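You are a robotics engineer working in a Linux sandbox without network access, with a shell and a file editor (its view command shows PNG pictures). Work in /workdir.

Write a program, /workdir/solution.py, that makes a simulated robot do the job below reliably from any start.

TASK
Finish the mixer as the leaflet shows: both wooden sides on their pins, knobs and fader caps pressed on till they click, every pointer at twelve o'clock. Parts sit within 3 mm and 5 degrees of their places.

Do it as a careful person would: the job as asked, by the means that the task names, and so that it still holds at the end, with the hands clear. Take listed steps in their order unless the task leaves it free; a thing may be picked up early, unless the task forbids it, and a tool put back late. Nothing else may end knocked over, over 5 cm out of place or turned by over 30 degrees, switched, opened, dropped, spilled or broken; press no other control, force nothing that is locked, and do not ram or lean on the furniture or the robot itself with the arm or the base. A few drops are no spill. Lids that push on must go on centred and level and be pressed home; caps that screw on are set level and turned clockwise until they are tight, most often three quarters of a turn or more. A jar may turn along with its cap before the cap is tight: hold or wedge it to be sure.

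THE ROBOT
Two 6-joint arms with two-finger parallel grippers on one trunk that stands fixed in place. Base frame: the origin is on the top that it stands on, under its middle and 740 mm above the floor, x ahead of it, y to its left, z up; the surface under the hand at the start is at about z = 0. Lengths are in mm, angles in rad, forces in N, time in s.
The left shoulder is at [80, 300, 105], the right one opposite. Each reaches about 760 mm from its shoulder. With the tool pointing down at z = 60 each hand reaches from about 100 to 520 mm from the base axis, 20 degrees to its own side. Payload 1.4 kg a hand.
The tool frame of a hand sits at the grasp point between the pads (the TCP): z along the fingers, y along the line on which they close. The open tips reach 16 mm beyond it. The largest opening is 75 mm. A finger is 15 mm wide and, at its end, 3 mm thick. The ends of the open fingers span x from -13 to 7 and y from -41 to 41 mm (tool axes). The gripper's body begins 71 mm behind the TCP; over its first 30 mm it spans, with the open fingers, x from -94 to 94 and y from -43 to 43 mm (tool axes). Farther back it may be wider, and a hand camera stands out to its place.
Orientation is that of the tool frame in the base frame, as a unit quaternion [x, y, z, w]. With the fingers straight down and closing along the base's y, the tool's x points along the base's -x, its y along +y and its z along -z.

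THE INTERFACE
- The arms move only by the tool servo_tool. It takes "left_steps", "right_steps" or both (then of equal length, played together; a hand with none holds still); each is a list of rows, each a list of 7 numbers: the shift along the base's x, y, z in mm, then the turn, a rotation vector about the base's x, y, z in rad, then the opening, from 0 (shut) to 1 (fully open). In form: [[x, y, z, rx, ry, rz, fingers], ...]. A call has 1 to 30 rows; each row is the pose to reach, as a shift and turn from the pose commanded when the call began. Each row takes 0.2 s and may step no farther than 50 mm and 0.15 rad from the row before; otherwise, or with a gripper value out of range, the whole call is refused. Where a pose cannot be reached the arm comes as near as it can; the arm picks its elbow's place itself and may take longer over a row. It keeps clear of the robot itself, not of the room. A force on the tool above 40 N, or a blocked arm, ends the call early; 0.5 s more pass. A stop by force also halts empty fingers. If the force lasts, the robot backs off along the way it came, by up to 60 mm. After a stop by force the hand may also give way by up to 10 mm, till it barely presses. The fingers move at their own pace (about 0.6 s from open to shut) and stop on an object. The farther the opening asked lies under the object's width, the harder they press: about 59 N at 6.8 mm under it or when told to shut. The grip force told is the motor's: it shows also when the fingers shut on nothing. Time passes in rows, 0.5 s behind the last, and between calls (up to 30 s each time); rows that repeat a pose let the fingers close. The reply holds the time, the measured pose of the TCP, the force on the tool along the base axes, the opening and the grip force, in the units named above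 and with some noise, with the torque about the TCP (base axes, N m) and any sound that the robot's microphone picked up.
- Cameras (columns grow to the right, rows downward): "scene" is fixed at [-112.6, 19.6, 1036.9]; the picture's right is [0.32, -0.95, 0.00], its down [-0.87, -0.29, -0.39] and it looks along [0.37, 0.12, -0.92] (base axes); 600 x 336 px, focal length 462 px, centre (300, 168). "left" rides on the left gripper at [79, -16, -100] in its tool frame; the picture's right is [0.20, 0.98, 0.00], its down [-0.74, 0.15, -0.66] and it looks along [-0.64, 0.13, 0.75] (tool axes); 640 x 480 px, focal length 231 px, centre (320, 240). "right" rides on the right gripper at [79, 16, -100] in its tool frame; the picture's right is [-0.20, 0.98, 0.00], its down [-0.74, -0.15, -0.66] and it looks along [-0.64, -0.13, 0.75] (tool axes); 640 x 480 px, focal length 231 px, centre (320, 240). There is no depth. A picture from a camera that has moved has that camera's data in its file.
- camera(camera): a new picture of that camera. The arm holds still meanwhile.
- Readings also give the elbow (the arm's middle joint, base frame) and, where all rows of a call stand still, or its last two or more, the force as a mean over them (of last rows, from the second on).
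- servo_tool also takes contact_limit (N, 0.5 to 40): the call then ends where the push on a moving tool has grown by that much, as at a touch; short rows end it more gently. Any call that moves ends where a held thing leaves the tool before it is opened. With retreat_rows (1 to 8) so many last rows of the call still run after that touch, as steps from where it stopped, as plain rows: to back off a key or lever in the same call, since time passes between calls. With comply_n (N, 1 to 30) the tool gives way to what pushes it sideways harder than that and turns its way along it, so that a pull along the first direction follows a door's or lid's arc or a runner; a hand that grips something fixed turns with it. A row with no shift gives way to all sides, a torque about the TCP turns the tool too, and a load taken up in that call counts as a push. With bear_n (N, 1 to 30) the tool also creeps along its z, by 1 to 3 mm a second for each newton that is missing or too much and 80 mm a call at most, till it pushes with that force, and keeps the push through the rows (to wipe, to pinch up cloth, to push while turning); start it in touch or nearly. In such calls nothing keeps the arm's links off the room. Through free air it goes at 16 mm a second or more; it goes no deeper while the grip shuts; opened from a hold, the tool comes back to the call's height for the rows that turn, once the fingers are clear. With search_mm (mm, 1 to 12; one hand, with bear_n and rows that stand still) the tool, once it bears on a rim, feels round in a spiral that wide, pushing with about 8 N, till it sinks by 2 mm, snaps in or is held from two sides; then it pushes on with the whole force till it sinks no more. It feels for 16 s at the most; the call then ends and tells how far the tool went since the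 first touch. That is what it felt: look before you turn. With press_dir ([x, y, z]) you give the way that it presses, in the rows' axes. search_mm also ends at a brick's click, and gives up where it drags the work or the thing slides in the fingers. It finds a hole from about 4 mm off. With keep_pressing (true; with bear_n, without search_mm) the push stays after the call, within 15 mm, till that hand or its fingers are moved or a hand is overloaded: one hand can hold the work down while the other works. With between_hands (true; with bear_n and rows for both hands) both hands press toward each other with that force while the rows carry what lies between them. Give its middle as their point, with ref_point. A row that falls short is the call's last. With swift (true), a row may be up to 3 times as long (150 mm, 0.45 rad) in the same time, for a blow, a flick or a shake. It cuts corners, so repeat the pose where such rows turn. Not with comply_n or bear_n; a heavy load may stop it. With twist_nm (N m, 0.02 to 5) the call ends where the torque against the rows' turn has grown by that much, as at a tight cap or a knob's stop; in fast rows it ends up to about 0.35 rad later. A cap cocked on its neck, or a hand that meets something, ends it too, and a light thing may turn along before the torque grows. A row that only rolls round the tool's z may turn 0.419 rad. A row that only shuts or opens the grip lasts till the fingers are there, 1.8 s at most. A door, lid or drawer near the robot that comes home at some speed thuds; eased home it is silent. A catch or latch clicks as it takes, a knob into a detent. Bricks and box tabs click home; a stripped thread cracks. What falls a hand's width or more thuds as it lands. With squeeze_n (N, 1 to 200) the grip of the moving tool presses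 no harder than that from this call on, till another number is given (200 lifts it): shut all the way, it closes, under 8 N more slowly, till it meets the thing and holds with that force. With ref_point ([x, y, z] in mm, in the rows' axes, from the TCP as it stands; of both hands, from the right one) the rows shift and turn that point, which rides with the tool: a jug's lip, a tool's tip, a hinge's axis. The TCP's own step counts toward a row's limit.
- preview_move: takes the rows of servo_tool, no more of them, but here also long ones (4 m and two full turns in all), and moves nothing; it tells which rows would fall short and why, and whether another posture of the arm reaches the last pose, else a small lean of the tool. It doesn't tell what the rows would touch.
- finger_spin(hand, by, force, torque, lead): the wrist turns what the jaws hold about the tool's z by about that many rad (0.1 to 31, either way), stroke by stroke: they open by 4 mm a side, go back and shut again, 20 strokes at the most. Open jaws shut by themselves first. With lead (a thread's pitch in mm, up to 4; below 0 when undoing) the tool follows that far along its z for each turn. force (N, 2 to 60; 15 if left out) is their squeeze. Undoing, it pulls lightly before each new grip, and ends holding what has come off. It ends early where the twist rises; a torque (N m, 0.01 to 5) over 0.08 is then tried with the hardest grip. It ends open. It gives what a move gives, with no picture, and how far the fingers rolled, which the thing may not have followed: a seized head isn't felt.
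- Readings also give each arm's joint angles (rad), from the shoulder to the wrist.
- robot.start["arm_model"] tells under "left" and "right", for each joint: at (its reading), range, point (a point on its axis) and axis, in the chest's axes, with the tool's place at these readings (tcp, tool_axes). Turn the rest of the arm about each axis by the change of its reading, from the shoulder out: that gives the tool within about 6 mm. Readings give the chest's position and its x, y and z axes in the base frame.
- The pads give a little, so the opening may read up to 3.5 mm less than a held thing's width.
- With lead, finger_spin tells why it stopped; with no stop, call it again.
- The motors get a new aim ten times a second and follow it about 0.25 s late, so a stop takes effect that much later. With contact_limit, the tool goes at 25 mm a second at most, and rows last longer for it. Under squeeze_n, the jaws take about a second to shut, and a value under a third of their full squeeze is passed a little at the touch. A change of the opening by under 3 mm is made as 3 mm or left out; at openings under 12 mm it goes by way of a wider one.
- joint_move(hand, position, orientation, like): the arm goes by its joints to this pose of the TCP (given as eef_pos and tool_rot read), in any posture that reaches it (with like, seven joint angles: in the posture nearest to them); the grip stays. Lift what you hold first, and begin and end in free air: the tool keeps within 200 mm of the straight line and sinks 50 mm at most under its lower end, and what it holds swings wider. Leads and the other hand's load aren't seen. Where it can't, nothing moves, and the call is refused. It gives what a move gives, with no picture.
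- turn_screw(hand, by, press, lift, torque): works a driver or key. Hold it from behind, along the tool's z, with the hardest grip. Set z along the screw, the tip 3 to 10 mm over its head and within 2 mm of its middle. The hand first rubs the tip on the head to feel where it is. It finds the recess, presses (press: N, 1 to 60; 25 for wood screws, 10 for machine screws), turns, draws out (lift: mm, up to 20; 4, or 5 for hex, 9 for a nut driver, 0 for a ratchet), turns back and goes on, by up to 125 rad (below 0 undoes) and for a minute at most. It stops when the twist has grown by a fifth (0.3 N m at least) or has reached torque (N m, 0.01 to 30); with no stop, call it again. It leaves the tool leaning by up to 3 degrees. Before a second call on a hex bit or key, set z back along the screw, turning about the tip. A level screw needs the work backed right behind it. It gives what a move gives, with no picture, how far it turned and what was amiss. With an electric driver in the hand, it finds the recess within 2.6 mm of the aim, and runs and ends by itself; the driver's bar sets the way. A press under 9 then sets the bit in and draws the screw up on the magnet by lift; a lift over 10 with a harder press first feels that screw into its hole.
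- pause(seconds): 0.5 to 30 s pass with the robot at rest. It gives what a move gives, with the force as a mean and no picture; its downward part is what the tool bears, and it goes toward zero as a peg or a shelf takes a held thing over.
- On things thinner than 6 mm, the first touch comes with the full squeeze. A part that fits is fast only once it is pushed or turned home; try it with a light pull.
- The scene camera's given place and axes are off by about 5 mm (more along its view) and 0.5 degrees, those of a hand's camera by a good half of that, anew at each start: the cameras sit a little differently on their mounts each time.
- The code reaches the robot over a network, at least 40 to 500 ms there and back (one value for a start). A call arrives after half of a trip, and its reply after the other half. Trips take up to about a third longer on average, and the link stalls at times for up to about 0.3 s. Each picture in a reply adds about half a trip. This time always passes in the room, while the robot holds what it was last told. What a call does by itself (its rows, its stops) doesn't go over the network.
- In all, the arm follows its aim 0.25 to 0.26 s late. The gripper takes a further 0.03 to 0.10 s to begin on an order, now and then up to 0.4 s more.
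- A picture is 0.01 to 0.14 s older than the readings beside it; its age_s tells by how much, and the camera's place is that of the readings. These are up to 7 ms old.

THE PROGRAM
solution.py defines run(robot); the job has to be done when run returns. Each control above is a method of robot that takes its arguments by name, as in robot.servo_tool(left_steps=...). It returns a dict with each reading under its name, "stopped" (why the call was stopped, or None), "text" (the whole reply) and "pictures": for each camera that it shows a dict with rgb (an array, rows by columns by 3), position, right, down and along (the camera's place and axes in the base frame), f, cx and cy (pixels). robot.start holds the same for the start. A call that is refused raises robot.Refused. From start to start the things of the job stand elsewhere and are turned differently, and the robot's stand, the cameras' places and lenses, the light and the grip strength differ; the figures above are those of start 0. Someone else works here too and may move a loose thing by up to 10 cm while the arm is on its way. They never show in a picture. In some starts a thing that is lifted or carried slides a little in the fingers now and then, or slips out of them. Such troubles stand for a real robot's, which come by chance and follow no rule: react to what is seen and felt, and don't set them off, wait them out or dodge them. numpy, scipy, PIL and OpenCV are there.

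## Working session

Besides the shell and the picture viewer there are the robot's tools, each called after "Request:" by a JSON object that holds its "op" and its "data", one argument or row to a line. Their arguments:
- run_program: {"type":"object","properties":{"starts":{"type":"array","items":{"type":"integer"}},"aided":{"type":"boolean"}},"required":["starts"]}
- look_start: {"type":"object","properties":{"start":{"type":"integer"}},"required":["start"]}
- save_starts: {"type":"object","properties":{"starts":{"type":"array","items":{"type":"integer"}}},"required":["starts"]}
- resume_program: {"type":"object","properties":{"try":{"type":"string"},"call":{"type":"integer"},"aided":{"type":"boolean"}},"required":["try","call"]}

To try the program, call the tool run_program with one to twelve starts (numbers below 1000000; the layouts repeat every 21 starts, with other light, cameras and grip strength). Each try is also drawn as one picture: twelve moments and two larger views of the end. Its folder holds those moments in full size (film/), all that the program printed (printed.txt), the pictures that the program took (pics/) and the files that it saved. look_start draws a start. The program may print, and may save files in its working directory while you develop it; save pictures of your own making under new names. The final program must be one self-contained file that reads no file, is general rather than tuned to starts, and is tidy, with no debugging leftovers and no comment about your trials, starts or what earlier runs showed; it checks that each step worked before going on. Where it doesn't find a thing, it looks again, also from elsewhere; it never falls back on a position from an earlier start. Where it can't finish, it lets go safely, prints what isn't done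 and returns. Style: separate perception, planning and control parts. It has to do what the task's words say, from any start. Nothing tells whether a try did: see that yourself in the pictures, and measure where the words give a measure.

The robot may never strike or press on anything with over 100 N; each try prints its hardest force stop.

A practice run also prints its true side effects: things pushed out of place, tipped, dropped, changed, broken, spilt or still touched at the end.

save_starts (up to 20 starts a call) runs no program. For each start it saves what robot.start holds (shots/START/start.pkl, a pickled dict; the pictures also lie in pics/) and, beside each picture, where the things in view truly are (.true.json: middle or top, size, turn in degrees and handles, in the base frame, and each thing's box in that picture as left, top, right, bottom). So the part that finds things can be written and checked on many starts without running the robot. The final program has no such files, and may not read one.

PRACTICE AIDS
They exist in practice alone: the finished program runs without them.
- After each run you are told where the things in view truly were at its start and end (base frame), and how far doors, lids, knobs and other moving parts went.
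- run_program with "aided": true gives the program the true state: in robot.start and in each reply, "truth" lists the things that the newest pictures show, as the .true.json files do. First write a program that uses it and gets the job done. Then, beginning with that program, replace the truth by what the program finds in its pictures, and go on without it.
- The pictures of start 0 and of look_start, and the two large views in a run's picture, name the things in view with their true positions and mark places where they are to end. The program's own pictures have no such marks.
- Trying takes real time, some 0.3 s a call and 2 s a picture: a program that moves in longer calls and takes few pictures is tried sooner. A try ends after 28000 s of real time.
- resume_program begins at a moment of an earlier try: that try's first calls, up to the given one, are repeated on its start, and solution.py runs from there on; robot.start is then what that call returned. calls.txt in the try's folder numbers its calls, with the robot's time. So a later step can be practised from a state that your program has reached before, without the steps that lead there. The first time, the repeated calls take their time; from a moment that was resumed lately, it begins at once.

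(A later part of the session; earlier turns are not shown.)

```bash
cd /workdir; wc -l src/*.py; cat dev/exp2.py; cat dev/log.py; cut -c1-260 runs/031_start44/log.txt | head -300
```

```text
   102 src/a_geometry.py
   222 src/b_robot.py
    78 src/c_job.py
   732 src/d_percep.py
   336 src/e_plan.py
   140 src/f_control.py
   427 src/g_job.py
  2037 total

def run(robot):
    job = Job(robot); start_log(job, robot)
    rng = np.random.default_rng(int(robot.start["pictures"]["left"]["rgb"].sum()) % 1000)
    drops = {STEPS[1]: 2, STEPS[3]: 1, STEPS[4]: 2, STEPS[5]: 1}
    fit, armed = job.fit, [True]
    def faulty(move):
        if drops.get(move.kind) and armed[0]:
            drops[move.kind] -= 1; arm = job.arm; armed[0] = False
            goal = job.climb(job.calibration.face() @ shift(move.slot.x, move.slot.y, move.kind.seat) @ turn(Z, move.flip) @ move.grasp)[-1]
            t = rng.choice([0.0, 0.3, 0.9]); q = arm.q + t * (goal - arm.q) + [0, 0, 0, -rng.uniform(0, .5), rng.uniform(-.4, .4), 0]
            arm.move(np.clip(q, JOINT_LOW + .05, JOINT_HIGH - .05)); arm.set_grip(arm.opening + 14); arm.set_grip(0)
            raise Fault(f"EXP dropped at {t}")
        fit(move); armed[0] = True
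    job.fit = faulty
    try:
        job.survey()
        for kind in drops:
            job.complete(kind)
        job.park()
    finally: end_log(job)
    print([s.kind.name for s in job.scene.slots if not s.filled and s.kind in drops])


import pickle,traceback
np.set_printoptions(precision=1,suppress=True,linewidth=170)
LOG=[]; REC=[]; PICS=[0]
def log(*a):
    t=" ".join(str(x) for x in a); LOG.append(f"{PICS[0]:03d} {t}")
def tw(p): return (to_twist(p)*[57.3,57.3,57.3,1,1,1]).round(1)+0
def describe(m): return f"{'L' if m.side>0 else 'R'} at {m.part.pose[:2,3].round()} pitch {np.degrees(np.arcsin(-m.grasp[Z,X])):.0f} open {m.opening:.0f} cost {m.cost:.1f} slot {m.slot.x:.0f} {'RELAY' if m.place is not None else ''}{' FALLEN%d'%FALLEN[m.kind.upright].index(m.kind) if m.kind.form=='fallen' else ''}{' TIP' if not np.allclose(m.put,m.grasp) else ''}{' ONMIXER' if m.part.on_mixer else ''}"
def start_log(job,robot):
    global print
    pr=print
    def print(*a): log("!!",*a); pr(*a)
    def counted(f):
        def g(**k):
            PICS[0]+=1; return f(**k)
        return g
    class R:
        Refused=robot.Refused; start=robot.start
        servo_tool=staticmethod(counted(robot.servo_tool)); camera=staticmethod(counted(robot.camera)); preview_move=staticmethod(counted(robot.preview_move))
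    for a in job.arms.values(): a.robot=R
    look=Arm.look
    def rec(self):
        v=look(self); h=job.hold
        REC.append(dict(call=PICS[0],side=v.side,q=v.q,opening=v.opening,f=v.focal,centre=v.centre,state=job.calibration.state.copy(),hold=None if h is None else (list(GRASPS).index(h.kind),h.in_camera.copy()),
                        shapes=1,missing=job.scene.missing and STEPS.index(job.scene.missing),parts=[(list(GRASPS).index(p.kind),p.pose,p.support,p.doubt) for p in job.scene.parts],filled=[(s.filled,s.y) for s in job.scene.slots]))
        return v
    Arm.look=rec
def end_log(job):
    log("end",job.arm.reply["clock"],traceback.format_exc()[-1500:])
    open("log.txt","w").write("\n".join(LOG)+"\n")
    pickle.dump(dict(rec=REC,tints=job.scene.tints,cov=job.calibration.covariance,clutter=np.packbits(job.scene.clutter<0),sides=job.planner.sides),open("rec.pkl","wb"))
def remarks(reply): return " | ".join(l for l in reply["text"].split("\n") if not l.startswith(("left_","right_","clock","chest")))[:300]
072 mixer [ 328.8 -133.6] -89.67908070910158
087 calibrated 1 [137, 124, 143, 106, 115, 93, 116]
105 calibrated -1 [136, 117, 91, 102, 118, 86, 94]
105   recognise []
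105 sides [1, -1] parts [2, 4, 4, 1, 4, 1] 33
105 levers [np.float64(-29.9), np.float64(-54.8), np.float64(-40.0), np.float64(-61.7), np.float64(-35.8)]
105 red knob R at [99. -0.] pitch 0 open 35 cost 0.0 slot 38  268.7
108   recognise [1. 1. 1. 1. 1. 1. 1. 1. 1. 1.]
108   hover [ 0.   0.  -4.1 -0.4 -0.4  0. ]
109   -> R at [99. -1.] pitch 0 open 35 cost 0.0 slot 38 
111   recognise [1. 1. 1. 1. 1. 1. 1. 1. 1. 1.]
111   close 1 [ 0.   0.  -0.8  0.6  0.5  0. ]
112   down [-0.3 -0.3 -0.1 -1.5  0.7  0.7] h -0.7
113   grip 16.0
116   heard thud stopped None
117 !! red knob: EXP dropped at 0.0
117   lost it [125.  41. 113.]
119 red knob R at [ 182. -189.] pitch 0 open 35 cost 0.0 slot 38  313.3
121   identify [np.float64(0.96), np.float64(0.62), np.float64(0.94)]
121   hover [ 0.   0.  -3.8 -0.6  0.1  0. ]
122   -> R at [ 181. -190.] pitch 0 open 35 cost 0.0 slot 38 
124   recognise [0.9 0.9 0.9 0.9 0.9 0.9 0.9 0.9 0.9 0.9]
124   close 1 [ 0.   0.  -0.5  0.3 -0.6  0. ]
125   down [ 0.6 -0.1 -0.1 -1.2 -1.8  0.7] h -0.7
126   grip 16.0
128   hold [0.96] [ 0.   0.  -0.2  0.2 -0.3  0. ]
131   face 105 [-0.2  0.1  0.  -1.1 -0.1  0.6]
131   hold [0.96] [ 0.   0.   0.4  0.  -0.1  0.1]
131   lined up [ 0.5  0.1 -0.6 -0.8 -0.1  1.3]
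132   engage [0. 0.] -6.0 [0. 0.] [ 0.2 -0.9]
133   heard snap stopped None
133   press 14 True [ 0.6 -0.4  0.  -1.5  0.2  1.8] [2.7, 0.5, 15.7]
134   eased [ 0.2 -0.3 -0.1 -0.6  0.1  0.2]
137   face 104 [ 0.   0.1  0.  -0.2  0.1  0.1]
137   recognise []
137   recognise []
137   check 0.74 [ 0.   0.   1.1  0.4 -0.1  0. ]
138 red knob R at [ 425. -394.] pitch 0 open 35 cost 0.0 slot -82  368.4
140   identify [np.float64(1.0), np.float64(0.68), np.float64(0.98)]
140   hover [ 0.   0.  -2.2 -0.7 -0.5  0. ]
141   -> R at [ 424. -393.] pitch 0 open 35 cost 0.0 slot -82 
143   recognise [1. 1. 1. 1. 1. 1. 1. 1. 1. 1.]
143   close 1 [ 0.   0.  -1.1 -0.6  0.   0. ]
144   down [-0.2 -0.4 -0.1 -0.8 -0.1  0.6] h -0.6
145   grip 16.0
148   heard thud stopped None
149 !! red knob: EXP dropped at 0.9
149   lost it [ 456. -111.  112.]
151 red knob L at [313. 233.] pitch 0 open 35 cost 36.7 slot -82 RELAY 404.3
155   recognise []
155   recognise []
155   recognise []
155   identify [np.float64(0.89), np.float64(0.54), np.float64(0.73)]
155   hover [ 0.   0.  -1.3 -0.6 -1.7  0. ]
156   -> L at [313. 235.] pitch 0 open 35 cost 56.4 slot -82 RELAY
157   blind
158   down [-0.4 -0.5  0.  -1.4  0.6  0.6] h -0.6
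159   grip 15.2
163   put down [ 120. -100.] 0.1
165 red knob R at [ 120. -100.] pitch 0 open 35 cost 0.5 slot -42  453.0
170   identify [np.float64(1.0), np.float64(0.62), np.float64(0.91)]
170   hover [ 0.   0.  -2.  -0.3  1.3  0. ]
171   -> R at [ 121. -100.] pitch 0 open 35 cost 0.0 slot -42 
173   recognise [1. 1. 1. 1. 1. 1. 1. 1. 1. 1.]
173   close 1 [ 0.   0.  -0.6 -0.1  0.   0. ]
174   down [ 0.1 -0.4 -0.1 -1.   0.5  0.6] h -0.6
175   grip 16.1
177   hold [0.89] [ 0.   0.  -0.6 -0.1  0.4  0. ]
180   face 109 [-0.1 -0.2  0.1  0.6 -0.1  0. ]
180   hold [0.74] [0.  0.  0.2 0.  0.  0. ]
180   lined up [-0.2 -0.4  0.  -1.   1.1  0.7]
181   engage [0. 0.] -7.7 [0. 0.] [0.8 0.8]
182   heard snap stopped None
182   press 14 True [-0.5 -0.3  0.  -1.6  0.2  1.6] [1.3, 1.6, 14.0]
183   eased [-0.3 -0.2 -0.1 -0.7  0.4  0. ]
186   face 117 [ 0.  -0.1  0.   0.2  0.2  0.2]
186   check 0.94 [ 0.   0.  -0.1 -0.5  0.   0. ]
187 red knob R at [213. 109.] pitch 0 open 35 cost 0.0 slot -82  512.3
189   recognise []
189   identify [np.float64(0.35), np.float64(0.69), np.float64(1.0)]
189   hover [ 0.   0.  -0.4 -2.7 -1.6  0. ]
190   -> R at [216. 110.] pitch -24 open 35 cost 4.2 slot -82 RELAY FALLEN1 TIP
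193   recognise [0.9 0.9 0.9 0.9 0.2 0.9 0.9 0.9 1.  0.9]
193   close 1 [ 0.   0.  -0.3  0.6  0.8  0. ]
194   down [ 0.7  0.1  0.  -0.2 -1.6 -0.7] h 0.6
195   grip 15.8
199   put down [ 180. -140.] 0.9
201 red knob R at [ 180. -140.] pitch 0 open 35 cost 13.7 slot -82 RELAY FALLEN1 560.1
204   identify [np.float64(0.19), np.float64(1.0), np.float64(0.43)]
204   hover [ 0.   0.   0.5 -6.7  3.5  0. ]
205   -> R at [ 173. -136.] pitch 0 open 36 cost 13.7 slot -82 RELAY FALLEN0
207   recognise [1.  1.  0.6 0.6 1.  1.  1.  1.  1.  1. ]
207   close 1 [ 0.   0.  -2.6  0.3 -0.1  0. ]
208   down [ 0.3 -0.2  0.1 -0.1  0.4  0.5] h -0.5
209   grip 17.5
213   put down [ 160. -120.] -0.6
215 red knob R at [ 160. -120.] pitch -24 open 35 cost 3.5 slot -82 RELAY FALLEN0 TIP 602.6
218   identify [np.float64(0.5), np.float64(1.0), np.float64(0.46)]
218   hover [ 0.   0.   0.6 -1.6  0.1  0. ]
219   -> R at [ 160. -122.] pitch -24 open 35 cost 3.5 slot -82 RELAY FALLEN0 TIP
221   recognise [0.8 0.5 0.8 0.5 0.8 0.5 0.9 0.3 0.9 0.5]
221   close 1 [0.  0.  0.2 1.1 0.1 0. ]
222   down [ 0.3 -0.5  0.2 -2.2 -0.8 -1. ] h 0.0
223   grip 15.2
227   put down [ 180. -140.] 1.7
229 red knob R at [ 180. -140.] pitch 0 open 36 cost 13.7 slot -82 RELAY FALLEN0 645.6
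232   identify [np.float64(1.0), np.float64(0.69), np.float64(0.83)]
232   hover [  0.    0.  154.9  -3.6   1.9   0. ]
233   -> R at [ 176. -138.] pitch 12 open 35 cost 2.0 slot -82 
236   recognise [1.  1.  1.  1.  0.9 1.  1.  1.  1.  1. ]
236   close 1 [ 0.   0.   4.   0.7 -0.8  0. ]
237   down [-0.3 -0.2 -0.1 -1.1  0.8  0.6] h -0.3
238   grip 16.0
240   hold [0.9] [0.  0.  1.8 0.3 1.5 0. ]
243   face 113 [ 0.  -0.1  0.3 -0.8 -0.1  0.2]
243   hold [0.74] [ 0.   0.  -0.8  0.1 -0.2  0. ]
243   lined up [-0.2  0.   0.9  0.4  1.3  1.3]
244   engage [0. 0.] -0.7 [0. 0.] [2.  0.8]
245   engage [0. 0.] -7.9 [1.2 0.5] [-0.1 -0.3]
246   heard snap stopped None
246   press 14 True [ 0.   0.   0.   1.  -0.7  1.4] [1.9, 1.0, 14.8]
247   eased [ 0.2  0.1  0.1  1.3 -0.6 -0.2]
250   face 110 [ 0.   0.   0.1 -0.4 -0.5  0. ]
250   recognise []
250   check 0.69 [ 0.   0.  -0.1 -0.6 -0.7  0. ]
251 red knob R at [ 486. -128.] pitch 24 open 28 cost 44.5 slot -2  704.6
254   recognise []
254   identify [0, np.float64(0.94), np.float64(1.0)]
254   hover [ 0.   0.  85.4 -1.  -0.1  0. ]
255   -> R at [ 485. -127.] pitch 24 open 35 cost 54.7 slot -2 RELAY FALLEN0
257   recognise [0.7 0.5 0.3 0.5 0.5 0.5 0.7 0.5 0.7 0.2]
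257   close 1 [ 0.   0.   3.   2.1 -0.1  0. ]
258   down [ 0.  -0.7  0.1 -2.8  0.5 -1. ] h 2.1
259   grip 16.0
263   put down [ 160. -120.] 1.5
265 red knob R at [ 160. -120.] pitch -24 open 35 cost 3.5 slot -2 RELAY FALLEN0 TIP 746.0
267   identify [0, np.float64(0.52), np.float64(0.98)]
267   hover [ 0.   0.  -0.3 -4.  -3.1  0. ]
268   -> R at [ 163. -124.] pitch -24 open 35 cost 3.5 slot -2 RELAY FALLEN1 TIP
270   recognise [0.8 0.8 0.9 0.8 0.9 0.8 0.8 0.9 0.8 0.8]
270   close 1 [ 0.   0.  -0.7  1.6  0.8  0. ]
271   down [ 0.1 -0.5  0.2 -1.  -1.4 -0.6] h 0.2
272   grip 15.8
276   put down [ 180. -140.] 1.8
278 red knob R at [ 180. -140.] pitch 0 open 35 cost 13.7 slot -2 RELAY FALLEN1 786.9
281   identify [0, np.float64(1.0), np.float64(0.53)]
281   hover [ 0.   0.  -1.4 -5.4  2.5  0. ]
282   -> R at [ 175. -138.] pitch 0 open 36 cost 13.7 slot -2 RELAY FALLEN0
284   recognise [1. 1. 1. 1. 1. 1. 1. 1. 1. 1.]
284   close 1 [ 0.   0.  -1.3  0.5  0.4  0. ]
285   down [ 0.3 -0.3  0.1 -0.4 -0.8  0.5] h -0.5
286   grip 17.5
290   put down [ 160. -120.] -0.4
292 red knob R at [ 160. -120.] pitch -24 open 35 cost 3.5 slot -2 RELAY FALLEN0 TIP 829.2
295   identify [0, np.float64(1.0), np.float64(0.51)]
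295   hover [ 0.   0.   2.8 -1.1 -1.1  0. ]
296   -> R at [ 161. -121.] pitch -24 open 35 cost 3.5 slot -2 RELAY FALLEN0 TIP
298   recognise [0.8 0.5 0.8 0.5 0.8 0.4 0.8 0.5 0.8 0.4]
298   close 1 [0.  0.  0.5 1.7 0.1 0. ]
299   down [ 0.2 -0.1 -0.1 -0.2 -0.4 -0.3] h 0.2
300   grip 15.2
304   put down [ 180. -140.] 0.2
306 red knob R at [ 180. -140.] pitch 0 open 36 cost 13.7 slot -2 RELAY FALLEN0 872.0
309   identify [np.float64(0.98), np.float64(0.56), np.float64(0.98)]
309   hover [   0.     0.  -109.9   -4.5    0.3    0. ]
310   -> R at [ 176. -140.] pitch 12 open 35 cost 1.7 slot -2 
313   recognise [0.9 0.9 0.9 0.9 0.9 0.9 0.9 0.9 0.9 0.9]
313   close 1 [ 0.   0.  -2.1 -0.8 -0.2  0. ]
314   down [-0.5 -0.3 -0.3 -0.7  1.3  0.4] h -0.2
315   grip 16.0
317   hold [0.84] [ 0.   0.  -0.1  0.2 -1.6  0. ]
320   face 91 [ 0.1  0.  -0.1 -0.1  0.6  0.1]
320   hold [1.0] [ 0.   0.   0.  -0.1 -0.1  0.5]
320   lined up [-0.1  0.2 -0.4  0.9 -0.4  0.8]
321   engage [0. 0.] -5.8 [0. 0.] [-0.9  0.1]
322   heard snap stopped None
322   press 14 True [ 0.2  0.2  0.  -0.1 -0.5  0.9] [1.5, 1.4, 12.5]
323   eased [ 0.  -0.1  0.1 -0.3  0.4 -0.3]
326   face 92 [ 0.   0.   0.   0.3  0.5 -0.1]
326   check 0.8 [ 0.   0.  -1.7  0.1 -0.1  0. ]
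327 levers [np.float64(-30.0), np.float64(-55.0), np.float64(-40.0), np.float64(-61.7), np.float64(-35.8)]
327 yellow knob R at [ 269. -338.] pitch 0 open 41 cost 0.2 slot 80  928.8
329   recognise [0.9 0.9 0.9 0.9 0.9 0.9 0.9 1.  0.9 0.9]
329   hover [ 0.   0.  -4.   0.3 -1.7  0. ]
330   -> R at [ 269. -339.] pitch 0 open 41 cost 0.0 slot 80 
332   recognise [0.9 0.9 0.9 0.9 0.9 0.9 0.9 0.9 0.9 0.9]
332   close 1 [ 0.   0.  -0.6  0.   0.4  0. ]
333   down [-0.2 -0.4  0.1 -1.2 -0.3  0.6] h -0.6
334   grip 22.0
337   heard thud stopped None
338 !! yellow knob: EXP dropped at 0.3
338   lost it [ 310. -344.  116.]
340   recognise [1. 1. 1. 1. 1.]
340 yellow knob R at [ 311. -354.] pitch 0 open 41 cost 0.0 slot 80  955.9
342   identify [np.float64(0.97), np.float64(0.7), np.float64(0.95)]
342   hover [ 0.   0.  -3.3 -1.1  0.1  0. ]
343   -> R at [ 311. -353.] pitch 0 open 41 cost 0.0 slot 80 
345   recognise [1.  0.9 1.  0.9 0.9 1.  0.9 0.9 1.  1. ]
345   close 1 [ 0.   0.  -1.   0.5 -0.6  0. ]
346   down [-0.3 -0.1  0.  -1.   0.8  0.4] h -0.4
347   grip 22.0
349   hold [1.0] [ 0.   0.   0.3 -0.2 -0.1  0. ]
352   face 88 [-0.1  0.  -0.1 -0.1 -0.2  0.1]
352   hold [0.64] [ 0.   0.   0.2 -0.1  0.   0.2]
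352   lined up [ 0.4 -0.1 -0.1 -0.4 -0.6  0.5]
353   engage [0. 0.] -0.4 [0. 0.] [ 2. -0.]
354   engage [0. 0.] -6.3 [ 1.2 -0. ] [-0.5 -0.9]
355   heard snap stopped None
355   press 14 True [ 0.1 -0.6  0.  -0.8  0.9  1.1] [1.5, -0.8, 14.5]
356   eased [ 0.  -0.5 -0.2  1.1  0.5 -0.1]
359   face 90 [-0.1  0.  -0.1  0.4  0.  -0.1]
359   recognise []
359   recognise []
359   recognise []
359   check 0.65 [ 0.   0.  -0.7  0.3 -0.3  0. ]
360 levers [np.float64(-30.0), np.float64(-55.0), np.float64(-40.0), np.float64(-61.7), np.float64(-35.8)]
360 white cap R at [ 314. -431.] pitch 0 open 32 cost 0.0 slot -82  1011.1
362   recognise [0.8 0.8 0.8 0.8 0.8 0.8 0.9]
362   hover [ 0.   0.   2.1 -0.5  1.2  0. ]
363   -> R at [ 315. -432.] pitch 0 open 32 cost 0.0 slot -82 
365   recognise [0.9 0.9 0.9]
365   recognise [0.9 0.9 0.9]
365   close 1 [0.  0.  0.1 0.4 0.  0. ]
366   down [-0.3 -0.3  0.  -1.3  1.4  0.5] h -0.5
367   grip 13.1
370   heard thud stopped None
371 !! white cap: EXP dropped at 0.0
371   lost it [ 320. -488.  111.]
373   recognise []
373 white cap R at [166.  19.] pitch 0 open 32 cost 0.0 slot -82  1039.3
376   identify [np.float64(1.0), np.float64(1.0), np.float64(0.92)]
376   hover [ 0.   0.  -0.6 -0.3  1.7  0. ]
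377   -> R at [167.  20.] pitch 0 open 32 cost 0.0 slot -82 
379   recognise []
379   recognise []
379 !! white cap: it is not where it was seen
380 white cap R at [ 428. -333.] pitch 0 open 32 cost 0.0 slot -82  1067.8
383   recognise [0.2 0.2]
383   identify [np.float64(0.89), np.float64(0.95), np.float64(0.94)]
383   hover [ 0.   0.  -2.  -0.4 -0.3  0. ]
384   -> R at [ 428. -333.] pitch 0 open 32 cost 0.0 slot -82 
386   recognise [0.9 0.9 0.9 0.9]
386   recognise [0.9 0.9 0.9 0.9]
386   close 1 [0.  0.  1.5 0.1 0.5 0. ]
387   down [-0.6 -0.7 -0.1 -0.6  2.8 -1.3] h 1.3
388   grip 13.3
390   hold [0.93] [ 0.   0.  -0.5 -0.1 -1.6  0. ]
393   face 105 [ 0.   0.1  0.1 -0.6 -0.2  0. ]
393   hold [0.91] [ 0.   0.   0.   0.   0.  -0.1]
393   lined up [-0.2 -0.3  0.1 -1.6  0.  -1.6]
394   engage [0. 0.] -5.8 [0. 0.] [ 0.3 -0.5]
395   heard snap stopped None
395   press 14 True [ 0.3 -0.3  0.1 -0.9 -0.4  0.3] [-0.5, 0.6, 12.1]
396   eased [ 0.  -0.1 -0.1 -0.2 -0.1 -1.2]
399   face 107 [ 0.   0.1  0.  -0.5 -0.3  0.1]
399   recognise []
399   check 0.96 [0.  0.  0.9 0.  0.2 0. ]
400 white cap R at [ 316. -485.] pitch 0 open 32 cost 0.0 slot -42  1124.2
403   identify [0, np.float64(1.0), np.float64(0.88)]
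403   hover [ 0.   0.   0.5 -0.9  0.3  0. ]
404   -> R at [ 316. -484.] pitch -24 open 42 cost 10.7 slot -42 RELAY FALLEN0 TIP
407   recognise [0.7 0.7 0.6 0.6 0.7 0.7 0.7 0.7 0.7 0.7]
407   close 1 [ 0.   0.   1.5 -0.3 -0.6  0. ]
408   down [-0.2 -0.2 -0.2 -0.4  1.5 -0.4] h 0.2
409   grip 23.4
413   put down [ 180. -140.] 1.1
415 white cap R at [ 180. -140.] pitch 0 open 32 cost 15.7 slot -42 RELAY FALLEN0 1172.2
418   identify [0, np.float64(0.97), np.float64(0.79)]
418   hover [ 0.   0.   2.1 -4.7 -0.4  0. ]
419   -> R at [ 175. -140.] pitch 0 open 32 cost 15.7 slot -42 RELAY FALLEN0
421   recognise [0.9 0.2 0.6 0.1 0.6 0.3 0.9 0.5 0.3 0.1]
421   close 1 [0.  0.  0.2 0.5 0.4 0. ]
422   down [ 0.3 -0.2 -0.3 -1.  -0.6  0.6] h -0.6
423   grip 13.1
427   put down [ 160. -140.] -0.5
429 white cap R at [ 160. -140.] pitch -24 open 42 cost 5.5 slot -42 RELAY FALLEN0 TIP 1217.1
432   identify [np.float64(0.52), np.float64(1.0), np.float64(0.96)]
432   hover [ 0.   0.  -0.5 -1.2 -1.9  0. ]
433   -> R at [ 162. -141.] pitch -24 open 42 cost 5.6 slot -42 RELAY FALLEN0 TIP
435   recognise [0.9 0.9 0.7 0.6 0.6 0.7 0.9 0.9 0.9 0.9]
435   close 1 [ 0.   0.   0.   0.1 -0.2  0. ]
436   down [ 0.2 -0.3 -0.2 -1.6  0.9 -0.9] h 0.1
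437   grip 23.4
441   put down [ 180. -140.] 0.8
443 white cap R at [ 180. -140.] pitch 0 open 32 cost 16.5 slot -42 RELAY FALLEN0 1263.3
446   identify [0, np.float64(0.97), np.float64(0.87)]
446   hover [ 0.   0.   0.5 -2.9  0.9  0. ]
447   -> R at [ 177. -139.] pitch 0 open 32 cost 15.7 slot -42 RELAY FALLEN0
449   recognise [0.9 0.3 0.6 0.3 0.6 0.3 0.9 0.4 0.9 0.2]
449   close 1 [ 0.   0.  -0.1 -0.5  0.7  0. ]
450   down [ 0.2 -0.2 -0.1 -1.6 -1.2  0.6] h -0.6
451   grip 13.1
455   put down [ 160. -140.] -0.4
457 white cap R at [ 160. -140.] pitch -24 open 42 cost 5.5 slot -42 RELAY FALLEN0 TIP 1309.4
460   identify [0, np.float64(1.0), np.float64(0.83)]
460   hover [ 0.   0.  -0.4 -1.1 -1.4  0. ]
461   -> R at [ 161. -141.] pitch -24 open 42 cost 5.5 slot -42 RELAY FALLEN0 TIP
463   recognise [0.8 0.9 0.8 0.7 0.6 0.6 0.8 0.9 0.4 0.9]
463   close 1 [ 0.   0.  -1.   1.1  0.6  0. ]
464   down [ 0.4  0.  -0.3  0.5 -0.3 -0.2] h 0.4
```

```bash
cd /workdir; cut -c1-260 runs/031_start44/log.txt | tail -n +301 | grep -v "recognise \[\]"
```

```text
465   grip 23.4
469   put down [ 180. -140.] -0.0
471 white cap R at [ 180. -140.] pitch 0 open 32 cost 16.4 slot -42 RELAY FALLEN0 1355.2
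474   identify [np.float64(0.93), np.float64(0.97), np.float64(0.81)]
474   hover [0.  0.  1.8 2.6 0.6 0. ]
475   -> R at [ 183. -139.] pitch 0 open 25 cost 2.2 slot -42 
477   recognise [0.9 0.9 0.9]
477   recognise [0.9 0.9 0.9]
477   close 1 [ 0.   0.  -0.7  0.   0.2  0. ]
478   down [ 0.2 -0.3  0.  -1.  -0.1  0.5] h -0.5
479   grip 13.1
482   heard thud stopped None
483 !! white cap: EXP dropped at 0.9
483   lost it [275. -19. 132.]
485 white cap R at [ 233. -138.] pitch 0 open 32 cost 0.0 slot -2  ONMIXER 1397.2
488   identify [0, np.float64(0.98), np.float64(0.94)]
488   hover [ 0.   0.  -8.7 -3.1  0.3  0. ]
489   -> R at [ 236. -138.] pitch 0 open 32 cost 15.9 slot -2 RELAY FALLEN0 ONMIXER
491   recognise [0.5 0.5 0.5 0.6 0.5]
491   close 1 [  0.    0.  -11.8  -1.5  -6.3   0. ]
492   down [ 0.3 -0.1  0.  -0.9  0.3  0.7] h -0.7
493   grip 0.0
494 !! white cap: it was not gripped
495 white cap R at [132. -32.] pitch 0 open 32 cost 0.0 slot -42  1431.5
497   identify [np.float64(1.0), np.float64(0.98), np.float64(0.92)]
497   hover [ 0.   0.   0.6  0.5 -0.3  0. ]
498   -> R at [132. -33.] pitch 0 open 32 cost 0.0 slot -42 
500   recognise [1. 1. 1. 1. 1. 1. 1. 1.]
500   close 1 [ 0.   0.   0.1 -0.1  0.3  0. ]
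501   down [-0.3 -0.3  0.  -1.1  0.7  0.4] h -0.4
502   grip 13.1
504   hold [1.0] [ 0.   0.   0.4  0.6 -0.1  0. ]
507   face 64 [0.  0.1 0.  0.2 0.2 0. ]
507   hold [0.95] [ 0.   0.   0.   0.   0.1 -0.1]
507   lined up [-0.2 -0.1  0.  -0.1 -0.3  0.3]
508   engage [0. 0.] -1.0 [0. 0.] [1.4 1.1]
509   engage [0. 0.] -6.9 [0.8 0.7] [ 1.3 -0.5]
510   heard snap stopped None
510   press 14 True [ 0.7 -0.4 -0.1 -1.  -0.1  2. ] [-0.4, 0.3, 13.0]
511   eased [ 0.6 -0.1 -0.2  0.4  0.5  0.7]
514   face 67 [ 0.   0.1 -0.1  0.3  0.2 -0.2]
514   check 1.0 [0.  0.  0.9 0.1 0.3 0. ]
515 white cap R at [299. 144.] pitch -12 open 32 cost 0.5 slot 38  1490.1
518   identify [np.float64(0.96), np.float64(0.97), np.float64(0.77)]
518   hover [ 0.   0.   0.6 -0.9 -1.5  0. ]
519   -> R at [298. 145.] pitch -12 open 32 cost 0.4 slot 38 
521   recognise [0.9 0.9 0.9 0.9]
521   recognise [0.9 0.9 0.9 0.9]
521   close 1 [ 0.   0.  -0.4  1.4  1.7  0. ]
522   down [ 0.2  0.5  0.   0.  -0.7  0. ] h 0.0
523   grip 13.1
525   hold [0.97] [ 0.   0.   0.1 -0.6 -0.8  0. ]
528   face 86 [-0.3  0.   0.1  0.  -1.3 -0.1]
528   hold [0.97] [ 0.   0.   0.   0.  -0.1 -0.2]
528   lined up [ 0.1  0.1 -0.1  0.3  0.9 -0.6]
529   engage [0. 0.] -4.1 [0. 0.] [ 1.9 -1.1]
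530   heard snap stopped None
530   press 14 True [ 0.3 -0.2  0.  -1.5  0.5  1.4] [1.4, 0.8, 13.2]
531   eased [0.1 0.3 0.1 0.3 0.1 0.5]
534   face 86 [-0.1  0.   0.   0.7 -0.5  0.1]
534   recognise [0.5 0.5 0.5 0.5]
534   check 1.0 [ 0.   0.   0.6 -0.2  0.1  0. ]
535 white cap R at [234. -58.] pitch 0 open 32 cost 0.0 slot -2  ONMIXER 1549.7
538   identify [np.float64(0.79), np.float64(0.92), np.float64(0.8)]
538   hover [ 0.   0.  -0.5  0.3 -0.2  0. ]
539   -> R at [234. -58.] pitch 0 open 32 cost 15.5 slot -2 RELAY FALLEN0 ONMIXER
541   recognise [0.6 0.6 0.6 0.8 0.5]
541   close 1 [ 0.   0.   1.5  1.7 -0.2  0. ]
542   down [ 0.3 -0.7  0.1 -1.9 -0.6  0.2] h -0.2
543   grip 0.0
544 !! white cap: it was not gripped
545 white cap L at [232. -57.] pitch 0 open 32 cost 18.4 slot -2 RELAY FALLEN0 ONMIXER 1579.3
549   identify [np.float64(0.57), np.float64(0.85), np.float64(0.81)]
549   hover [0.  0.  2.5 0.3 2.3 0. ]
550   -> L at [232. -60.] pitch 0 open 32 cost 18.4 slot -2 RELAY FALLEN0 ONMIXER
552   recognise [0.7 0.6 0.7 0.7 0.7]
552   close 1 [ 0.   0.  -0.3 -0.3 -0.6  0. ]
553   down [-0.2 -0.6  0.  -0.6  0.6 -0.4] h 0.4
554   grip 0.0
555 !! white cap: it was not gripped
556 white cap R at [232. -59.] pitch 24 open 32 cost 19.7 slot -2 RELAY FALLEN0 ONMIXER 1616.3
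560   recognise [0.6 0.8 0.6 0.8 0.6]
560   hover [ 0.   0.  -2.2 -0.8  4.7  0. ]
561   -> R at [233. -64.] pitch 24 open 32 cost 20.1 slot -2 RELAY FALLEN0 ONMIXER
563   recognise [0.6 0.9 0.6 0.8 0.7 0.8 0.6 0.8 0.6 0.9]
563   close 1 [  0.    0.   -0.4  -8.    1.  -48. ]
563 !! white cap: it has moved
564 !! white cap: none can be reached
564 white cap R at [234. -87.] pitch 0 open 35 cost 4.5 slot -2  ONMIXER 1640.3
567   identify [np.float64(0.71), np.float64(0.89), np.float64(0.8)]
567   hover [  0.    0.  -78.5  -4.3  -2.6   0. ]
567 white cap L at [239. -85.] pitch 0 open 32 cost 16.8 slot -2 RELAY FALLEN0 ONMIXER 1649.0
571   recognise [0.5 0.3 0.6 0.4 0.5]
571   hover [ 0.   0.   2.5 -0.5 -1.6  0. ]
572   -> L at [240. -86.] pitch 0 open 32 cost 17.5 slot -2 RELAY FALLEN0 ONMIXER
574   recognise [0.4 0.4 0.5 0.4 0.4]
574   close 1 [ 0.   0.   1.8  0.7 -8.6  0. ]
574 !! white cap: it has moved
575 white cap R at [249. -84.] pitch 0 open 40 cost 24.1 slot -2 RELAY FALLEN0 ONMIXER 1683.9
580   identify [np.float64(0.57), np.float64(0.74), np.float64(0.83)]
580   hover [ 0.   0.  -2.1 -0.2 -7.9  0. ]
581   -> R at [257. -83.] pitch 0 open 37 cost 23.2 slot -2 RELAY FALLEN1 ONMIXER
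583   recognise [0.6 0.5 0.5 0.4 0.5]
583   close 1 [ 0.   0.   2.2 -1.3  1.1  0. ]
584   down [ 0.7  0.   0.2  0.4 -1.8  0.4] h -0.4
585   heard None stopped stopped in row 1 (right hand): the force on the tool passed its limit at 40 N (the readings are from after the stop); the commanded pose is now the measured one
585   text [0.97, 0.1, 1.95, 1.11, 0.05, 1.48] 0.0 right joints allow a turn about the tool's z of: [3.665, -0.524] | stops so far: 1, the hardest at 40 N | stopped in row 1 (right hand): the force on the tool passed its limit at 40 N (the readings are from af
585 !! white cap: stopped in row 1 (right hand): the force on the tool passed its limit at 40 N (the readings are from after the stop); the commanded pose is now the measured one
586 white cap L at [256. -85.] pitch 12 open 37 cost 25.2 slot -2 RELAY FALLEN1 ONMIXER 1726.7
591   recognise [0.6 0.7 0.8 0.6 0.7]
591   hover [ 0.   0.  -4.3 -4.6 -6.7  0. ]
592   -> L at [263. -89.] pitch 0 open 32 cost 17.4 slot -2 RELAY FALLEN1 ONMIXER
595   recognise [0.6 0.7 0.8 0.6 0.8]
595   close 1 [ 0.   0.  -3.  -3.  -3.7  0. ]
596   down [-0.2  0.3  0.1 -2.   1.3 -0.1] h 0.1
597   grip 13.3
599   heard pop stopped None
601   put down [160.  40.] 0.2
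603 white cap L at [ 233. -129.] pitch 12 open 32 cost 17.2 slot -2 RELAY FALLEN0 ONMIXER 1779.3
606   recognise [0.7 0.9 0.8 1.  0.6]
606   hover [0.  0.  5.1 1.2 5.2 0. ]
607   -> L at [ 231. -134.] pitch 12 open 32 cost 17.2 slot -2 RELAY FALLEN0 ONMIXER
609   recognise [0.7 0.8 0.4 0.8 0.5]
609   close 1 [0.  0.  0.5 2.  4.3 0. ]
610   down [-0.3 -0.3  0.1 -0.5  0.7 -0.4] h 0.5
611   grip 0.0
612 !! white cap: it was not gripped
613 white cap R at [ 230. -138.] pitch 24 open 32 cost 19.5 slot -2 RELAY FALLEN0 ONMIXER 1804.1
618   recognise [0.6 0.5 0.7 0.5 0.5]
618   hover [ 0.   0.  -0.3 -2.5 -1.6  0. ]
619   -> R at [ 232. -136.] pitch 24 open 32 cost 19.5 slot -2 RELAY FALLEN0 ONMIXER
621   recognise [0.4 0.4 0.5 0.5 0.6]
621   close 1 [0.  0.  0.7 0.4 2.5 0. ]
622   down [-0.1 -0.3  0.   0.4  0.4  0.4] h -0.6
623   grip 0.0
624 !! white cap: it was not gripped
625 white cap L at [ 232. -139.] pitch 34 open 32 cost 22.8 slot -2 RELAY FALLEN0 ONMIXER 1837.2
629   recognise [0.6 0.7 0.7 0.8 0.6]
629   hover [0.  0.  1.  1.1 0.8 0. ]
630   -> L at [ 231. -140.] pitch 34 open 32 cost 22.8 slot -2 RELAY FALLEN0 ONMIXER
632   recognise [0.6 0.6 0.7 0.8 0.6]
632   close 1 [ 0.   0.  -0.8  2.1 -6.9  0. ]
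633   down [-0.1 -0.5  0.2 -1.3  1.4  0.4] h 0.4
634   grip 0.0
635 !! white cap: it was not gripped
636 white cap R at [ 228. -133.] pitch 0 open 35 cost 26.7 slot -2 RELAY FALLEN0 ONMIXER 1868.9
641   identify [np.float64(0.59), np.float64(0.81), np.float64(0.83)]
641   hover [ 0.   0.  -2.5  1.7 -3.9  0. ]
642   -> R at [ 226. -129.] pitch 12 open 42 cost 22.8 slot -2 RELAY FALLEN0 ONMIXER
644   recognise [0.5 0.6 0.5 0.5 0.5]
644   close 1 [ 0.   0.   1.6 -4.3 -1.   0. ]
645   down [-0.2 -0.4  0.1 -0.1  1.5  0.3] h -0.2
646   grip 0.0
647 !! white cap: it was not gripped
648 levers [np.float64(-30.0), np.float64(-55.0), np.float64(-40.0), np.float64(-61.7), np.float64(-35.8)]
648 green cap R at [453.  15.] pitch 12 open 32 cost 2.5 slot 80  1909.4
651   recognise [0.9 0.9 0.9 0.9 0.9 0.9 0.9 0.9]
651   hover [ 0.   0.  -3.1 -0.7  1.5  0. ]
652   -> R at [454.  13.] pitch 12 open 32 cost 1.8 slot 80 
654   recognise [0.9 0.9 0.9 0.9 0.9 0.9 0.9 0.9 0.9 0.9]
654   close 1 [ 0.   0.  -0.4 -0.5  0.1  0. ]
655   down [ 0.3 -0.3 -0.1  0.4 -0.4 -0.3] h 0.2
656   grip 13.3
659   heard thud stopped None
660 !! green cap: EXP dropped at 0.3
660   lost it [429. -59. 135.]
662 looking around for green cap
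662   view -1 [0.52, 0.51, 1.12, 1.03, 0.0, 1.75]
665 !! green cap: none can be reached
665 looking around for green cap
665   view -1 [0.79, 0.49, 1.1, 1.29, 0.0, 1.75]
667   view -1 [0.52, 0.41, 1.22, 1.43, -0.0, -1.75]
670 green cap R at [431. -56.] pitch 0 open 45 cost 74.2 slot 80 RELAY 1971.7
673   recognise [0.5 0.5 0.5 0.5]
673   hover [ 0.   0.  -0.3 -0.7 -1.1  0. ]
674   -> R at [432. -55.] pitch 0 open 45 cost 76.4 slot 80 RELAY
675   blind
676   down [ 0.  -0.4  0.1 -1.4  0.   0.6] h -0.6
677   grip 13.3
680   put down [ 140. -120.] -0.5
682 green cap R at [ 140. -120.] pitch 0 open 32 cost 0.0 slot 80  2005.0
684   identify [np.float64(0.84), np.float64(0.79), np.float64(0.54)]
684   hover [  0.    0.  -40.3   6.9   6.9   0. ]
685   -> R at [ 131. -123.] pitch 0 open 32 cost 0.0 slot 80 
687   recognise [0.9 0.9 0.9 0.9 0.9 0.9 0.9 0.9 0.9]
687   close 1 [ 0.   0.  -2.6 -0.1  0.3  0. ]
688   down [-0.3 -0.3  0.  -0.6  0.3  0.2] h -0.2
689   grip 13.1
691   hold [0.93] [ 0.   0.   0.6 -0.4 -0.1  0. ]
694   face 120 [ 0.   0.   0.9 -0.4 -3.1  0.1]
694   hold [1.0] [ 0.   0.   0.   0.1 -0.1 -0.2]
694   lined up [ 0.   0.2  1.1 -1.6 -1.   1. ]
695   engage [0. 0.] -3.7 [0. 0.] [ 1.4 -0.1]
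696   heard snap stopped None
696   press 14 True [ 0.3  0.1  0.  -0.2 -0.2  1.5] [1.8, 0.8, 13.5]
697   eased [0.1 0.  0.2 0.2 0.1 0.9]
700   face 111 [-0.1  0.   0.8 -1.3 -2.8  0.1]
700   recognise [0.6 0.6 0.6 0.6 0.6]
700   check 0.99 [ 0.   0.  -0.1  0.   0.   0. ]
702 end 2059.3 NoneType: None
```

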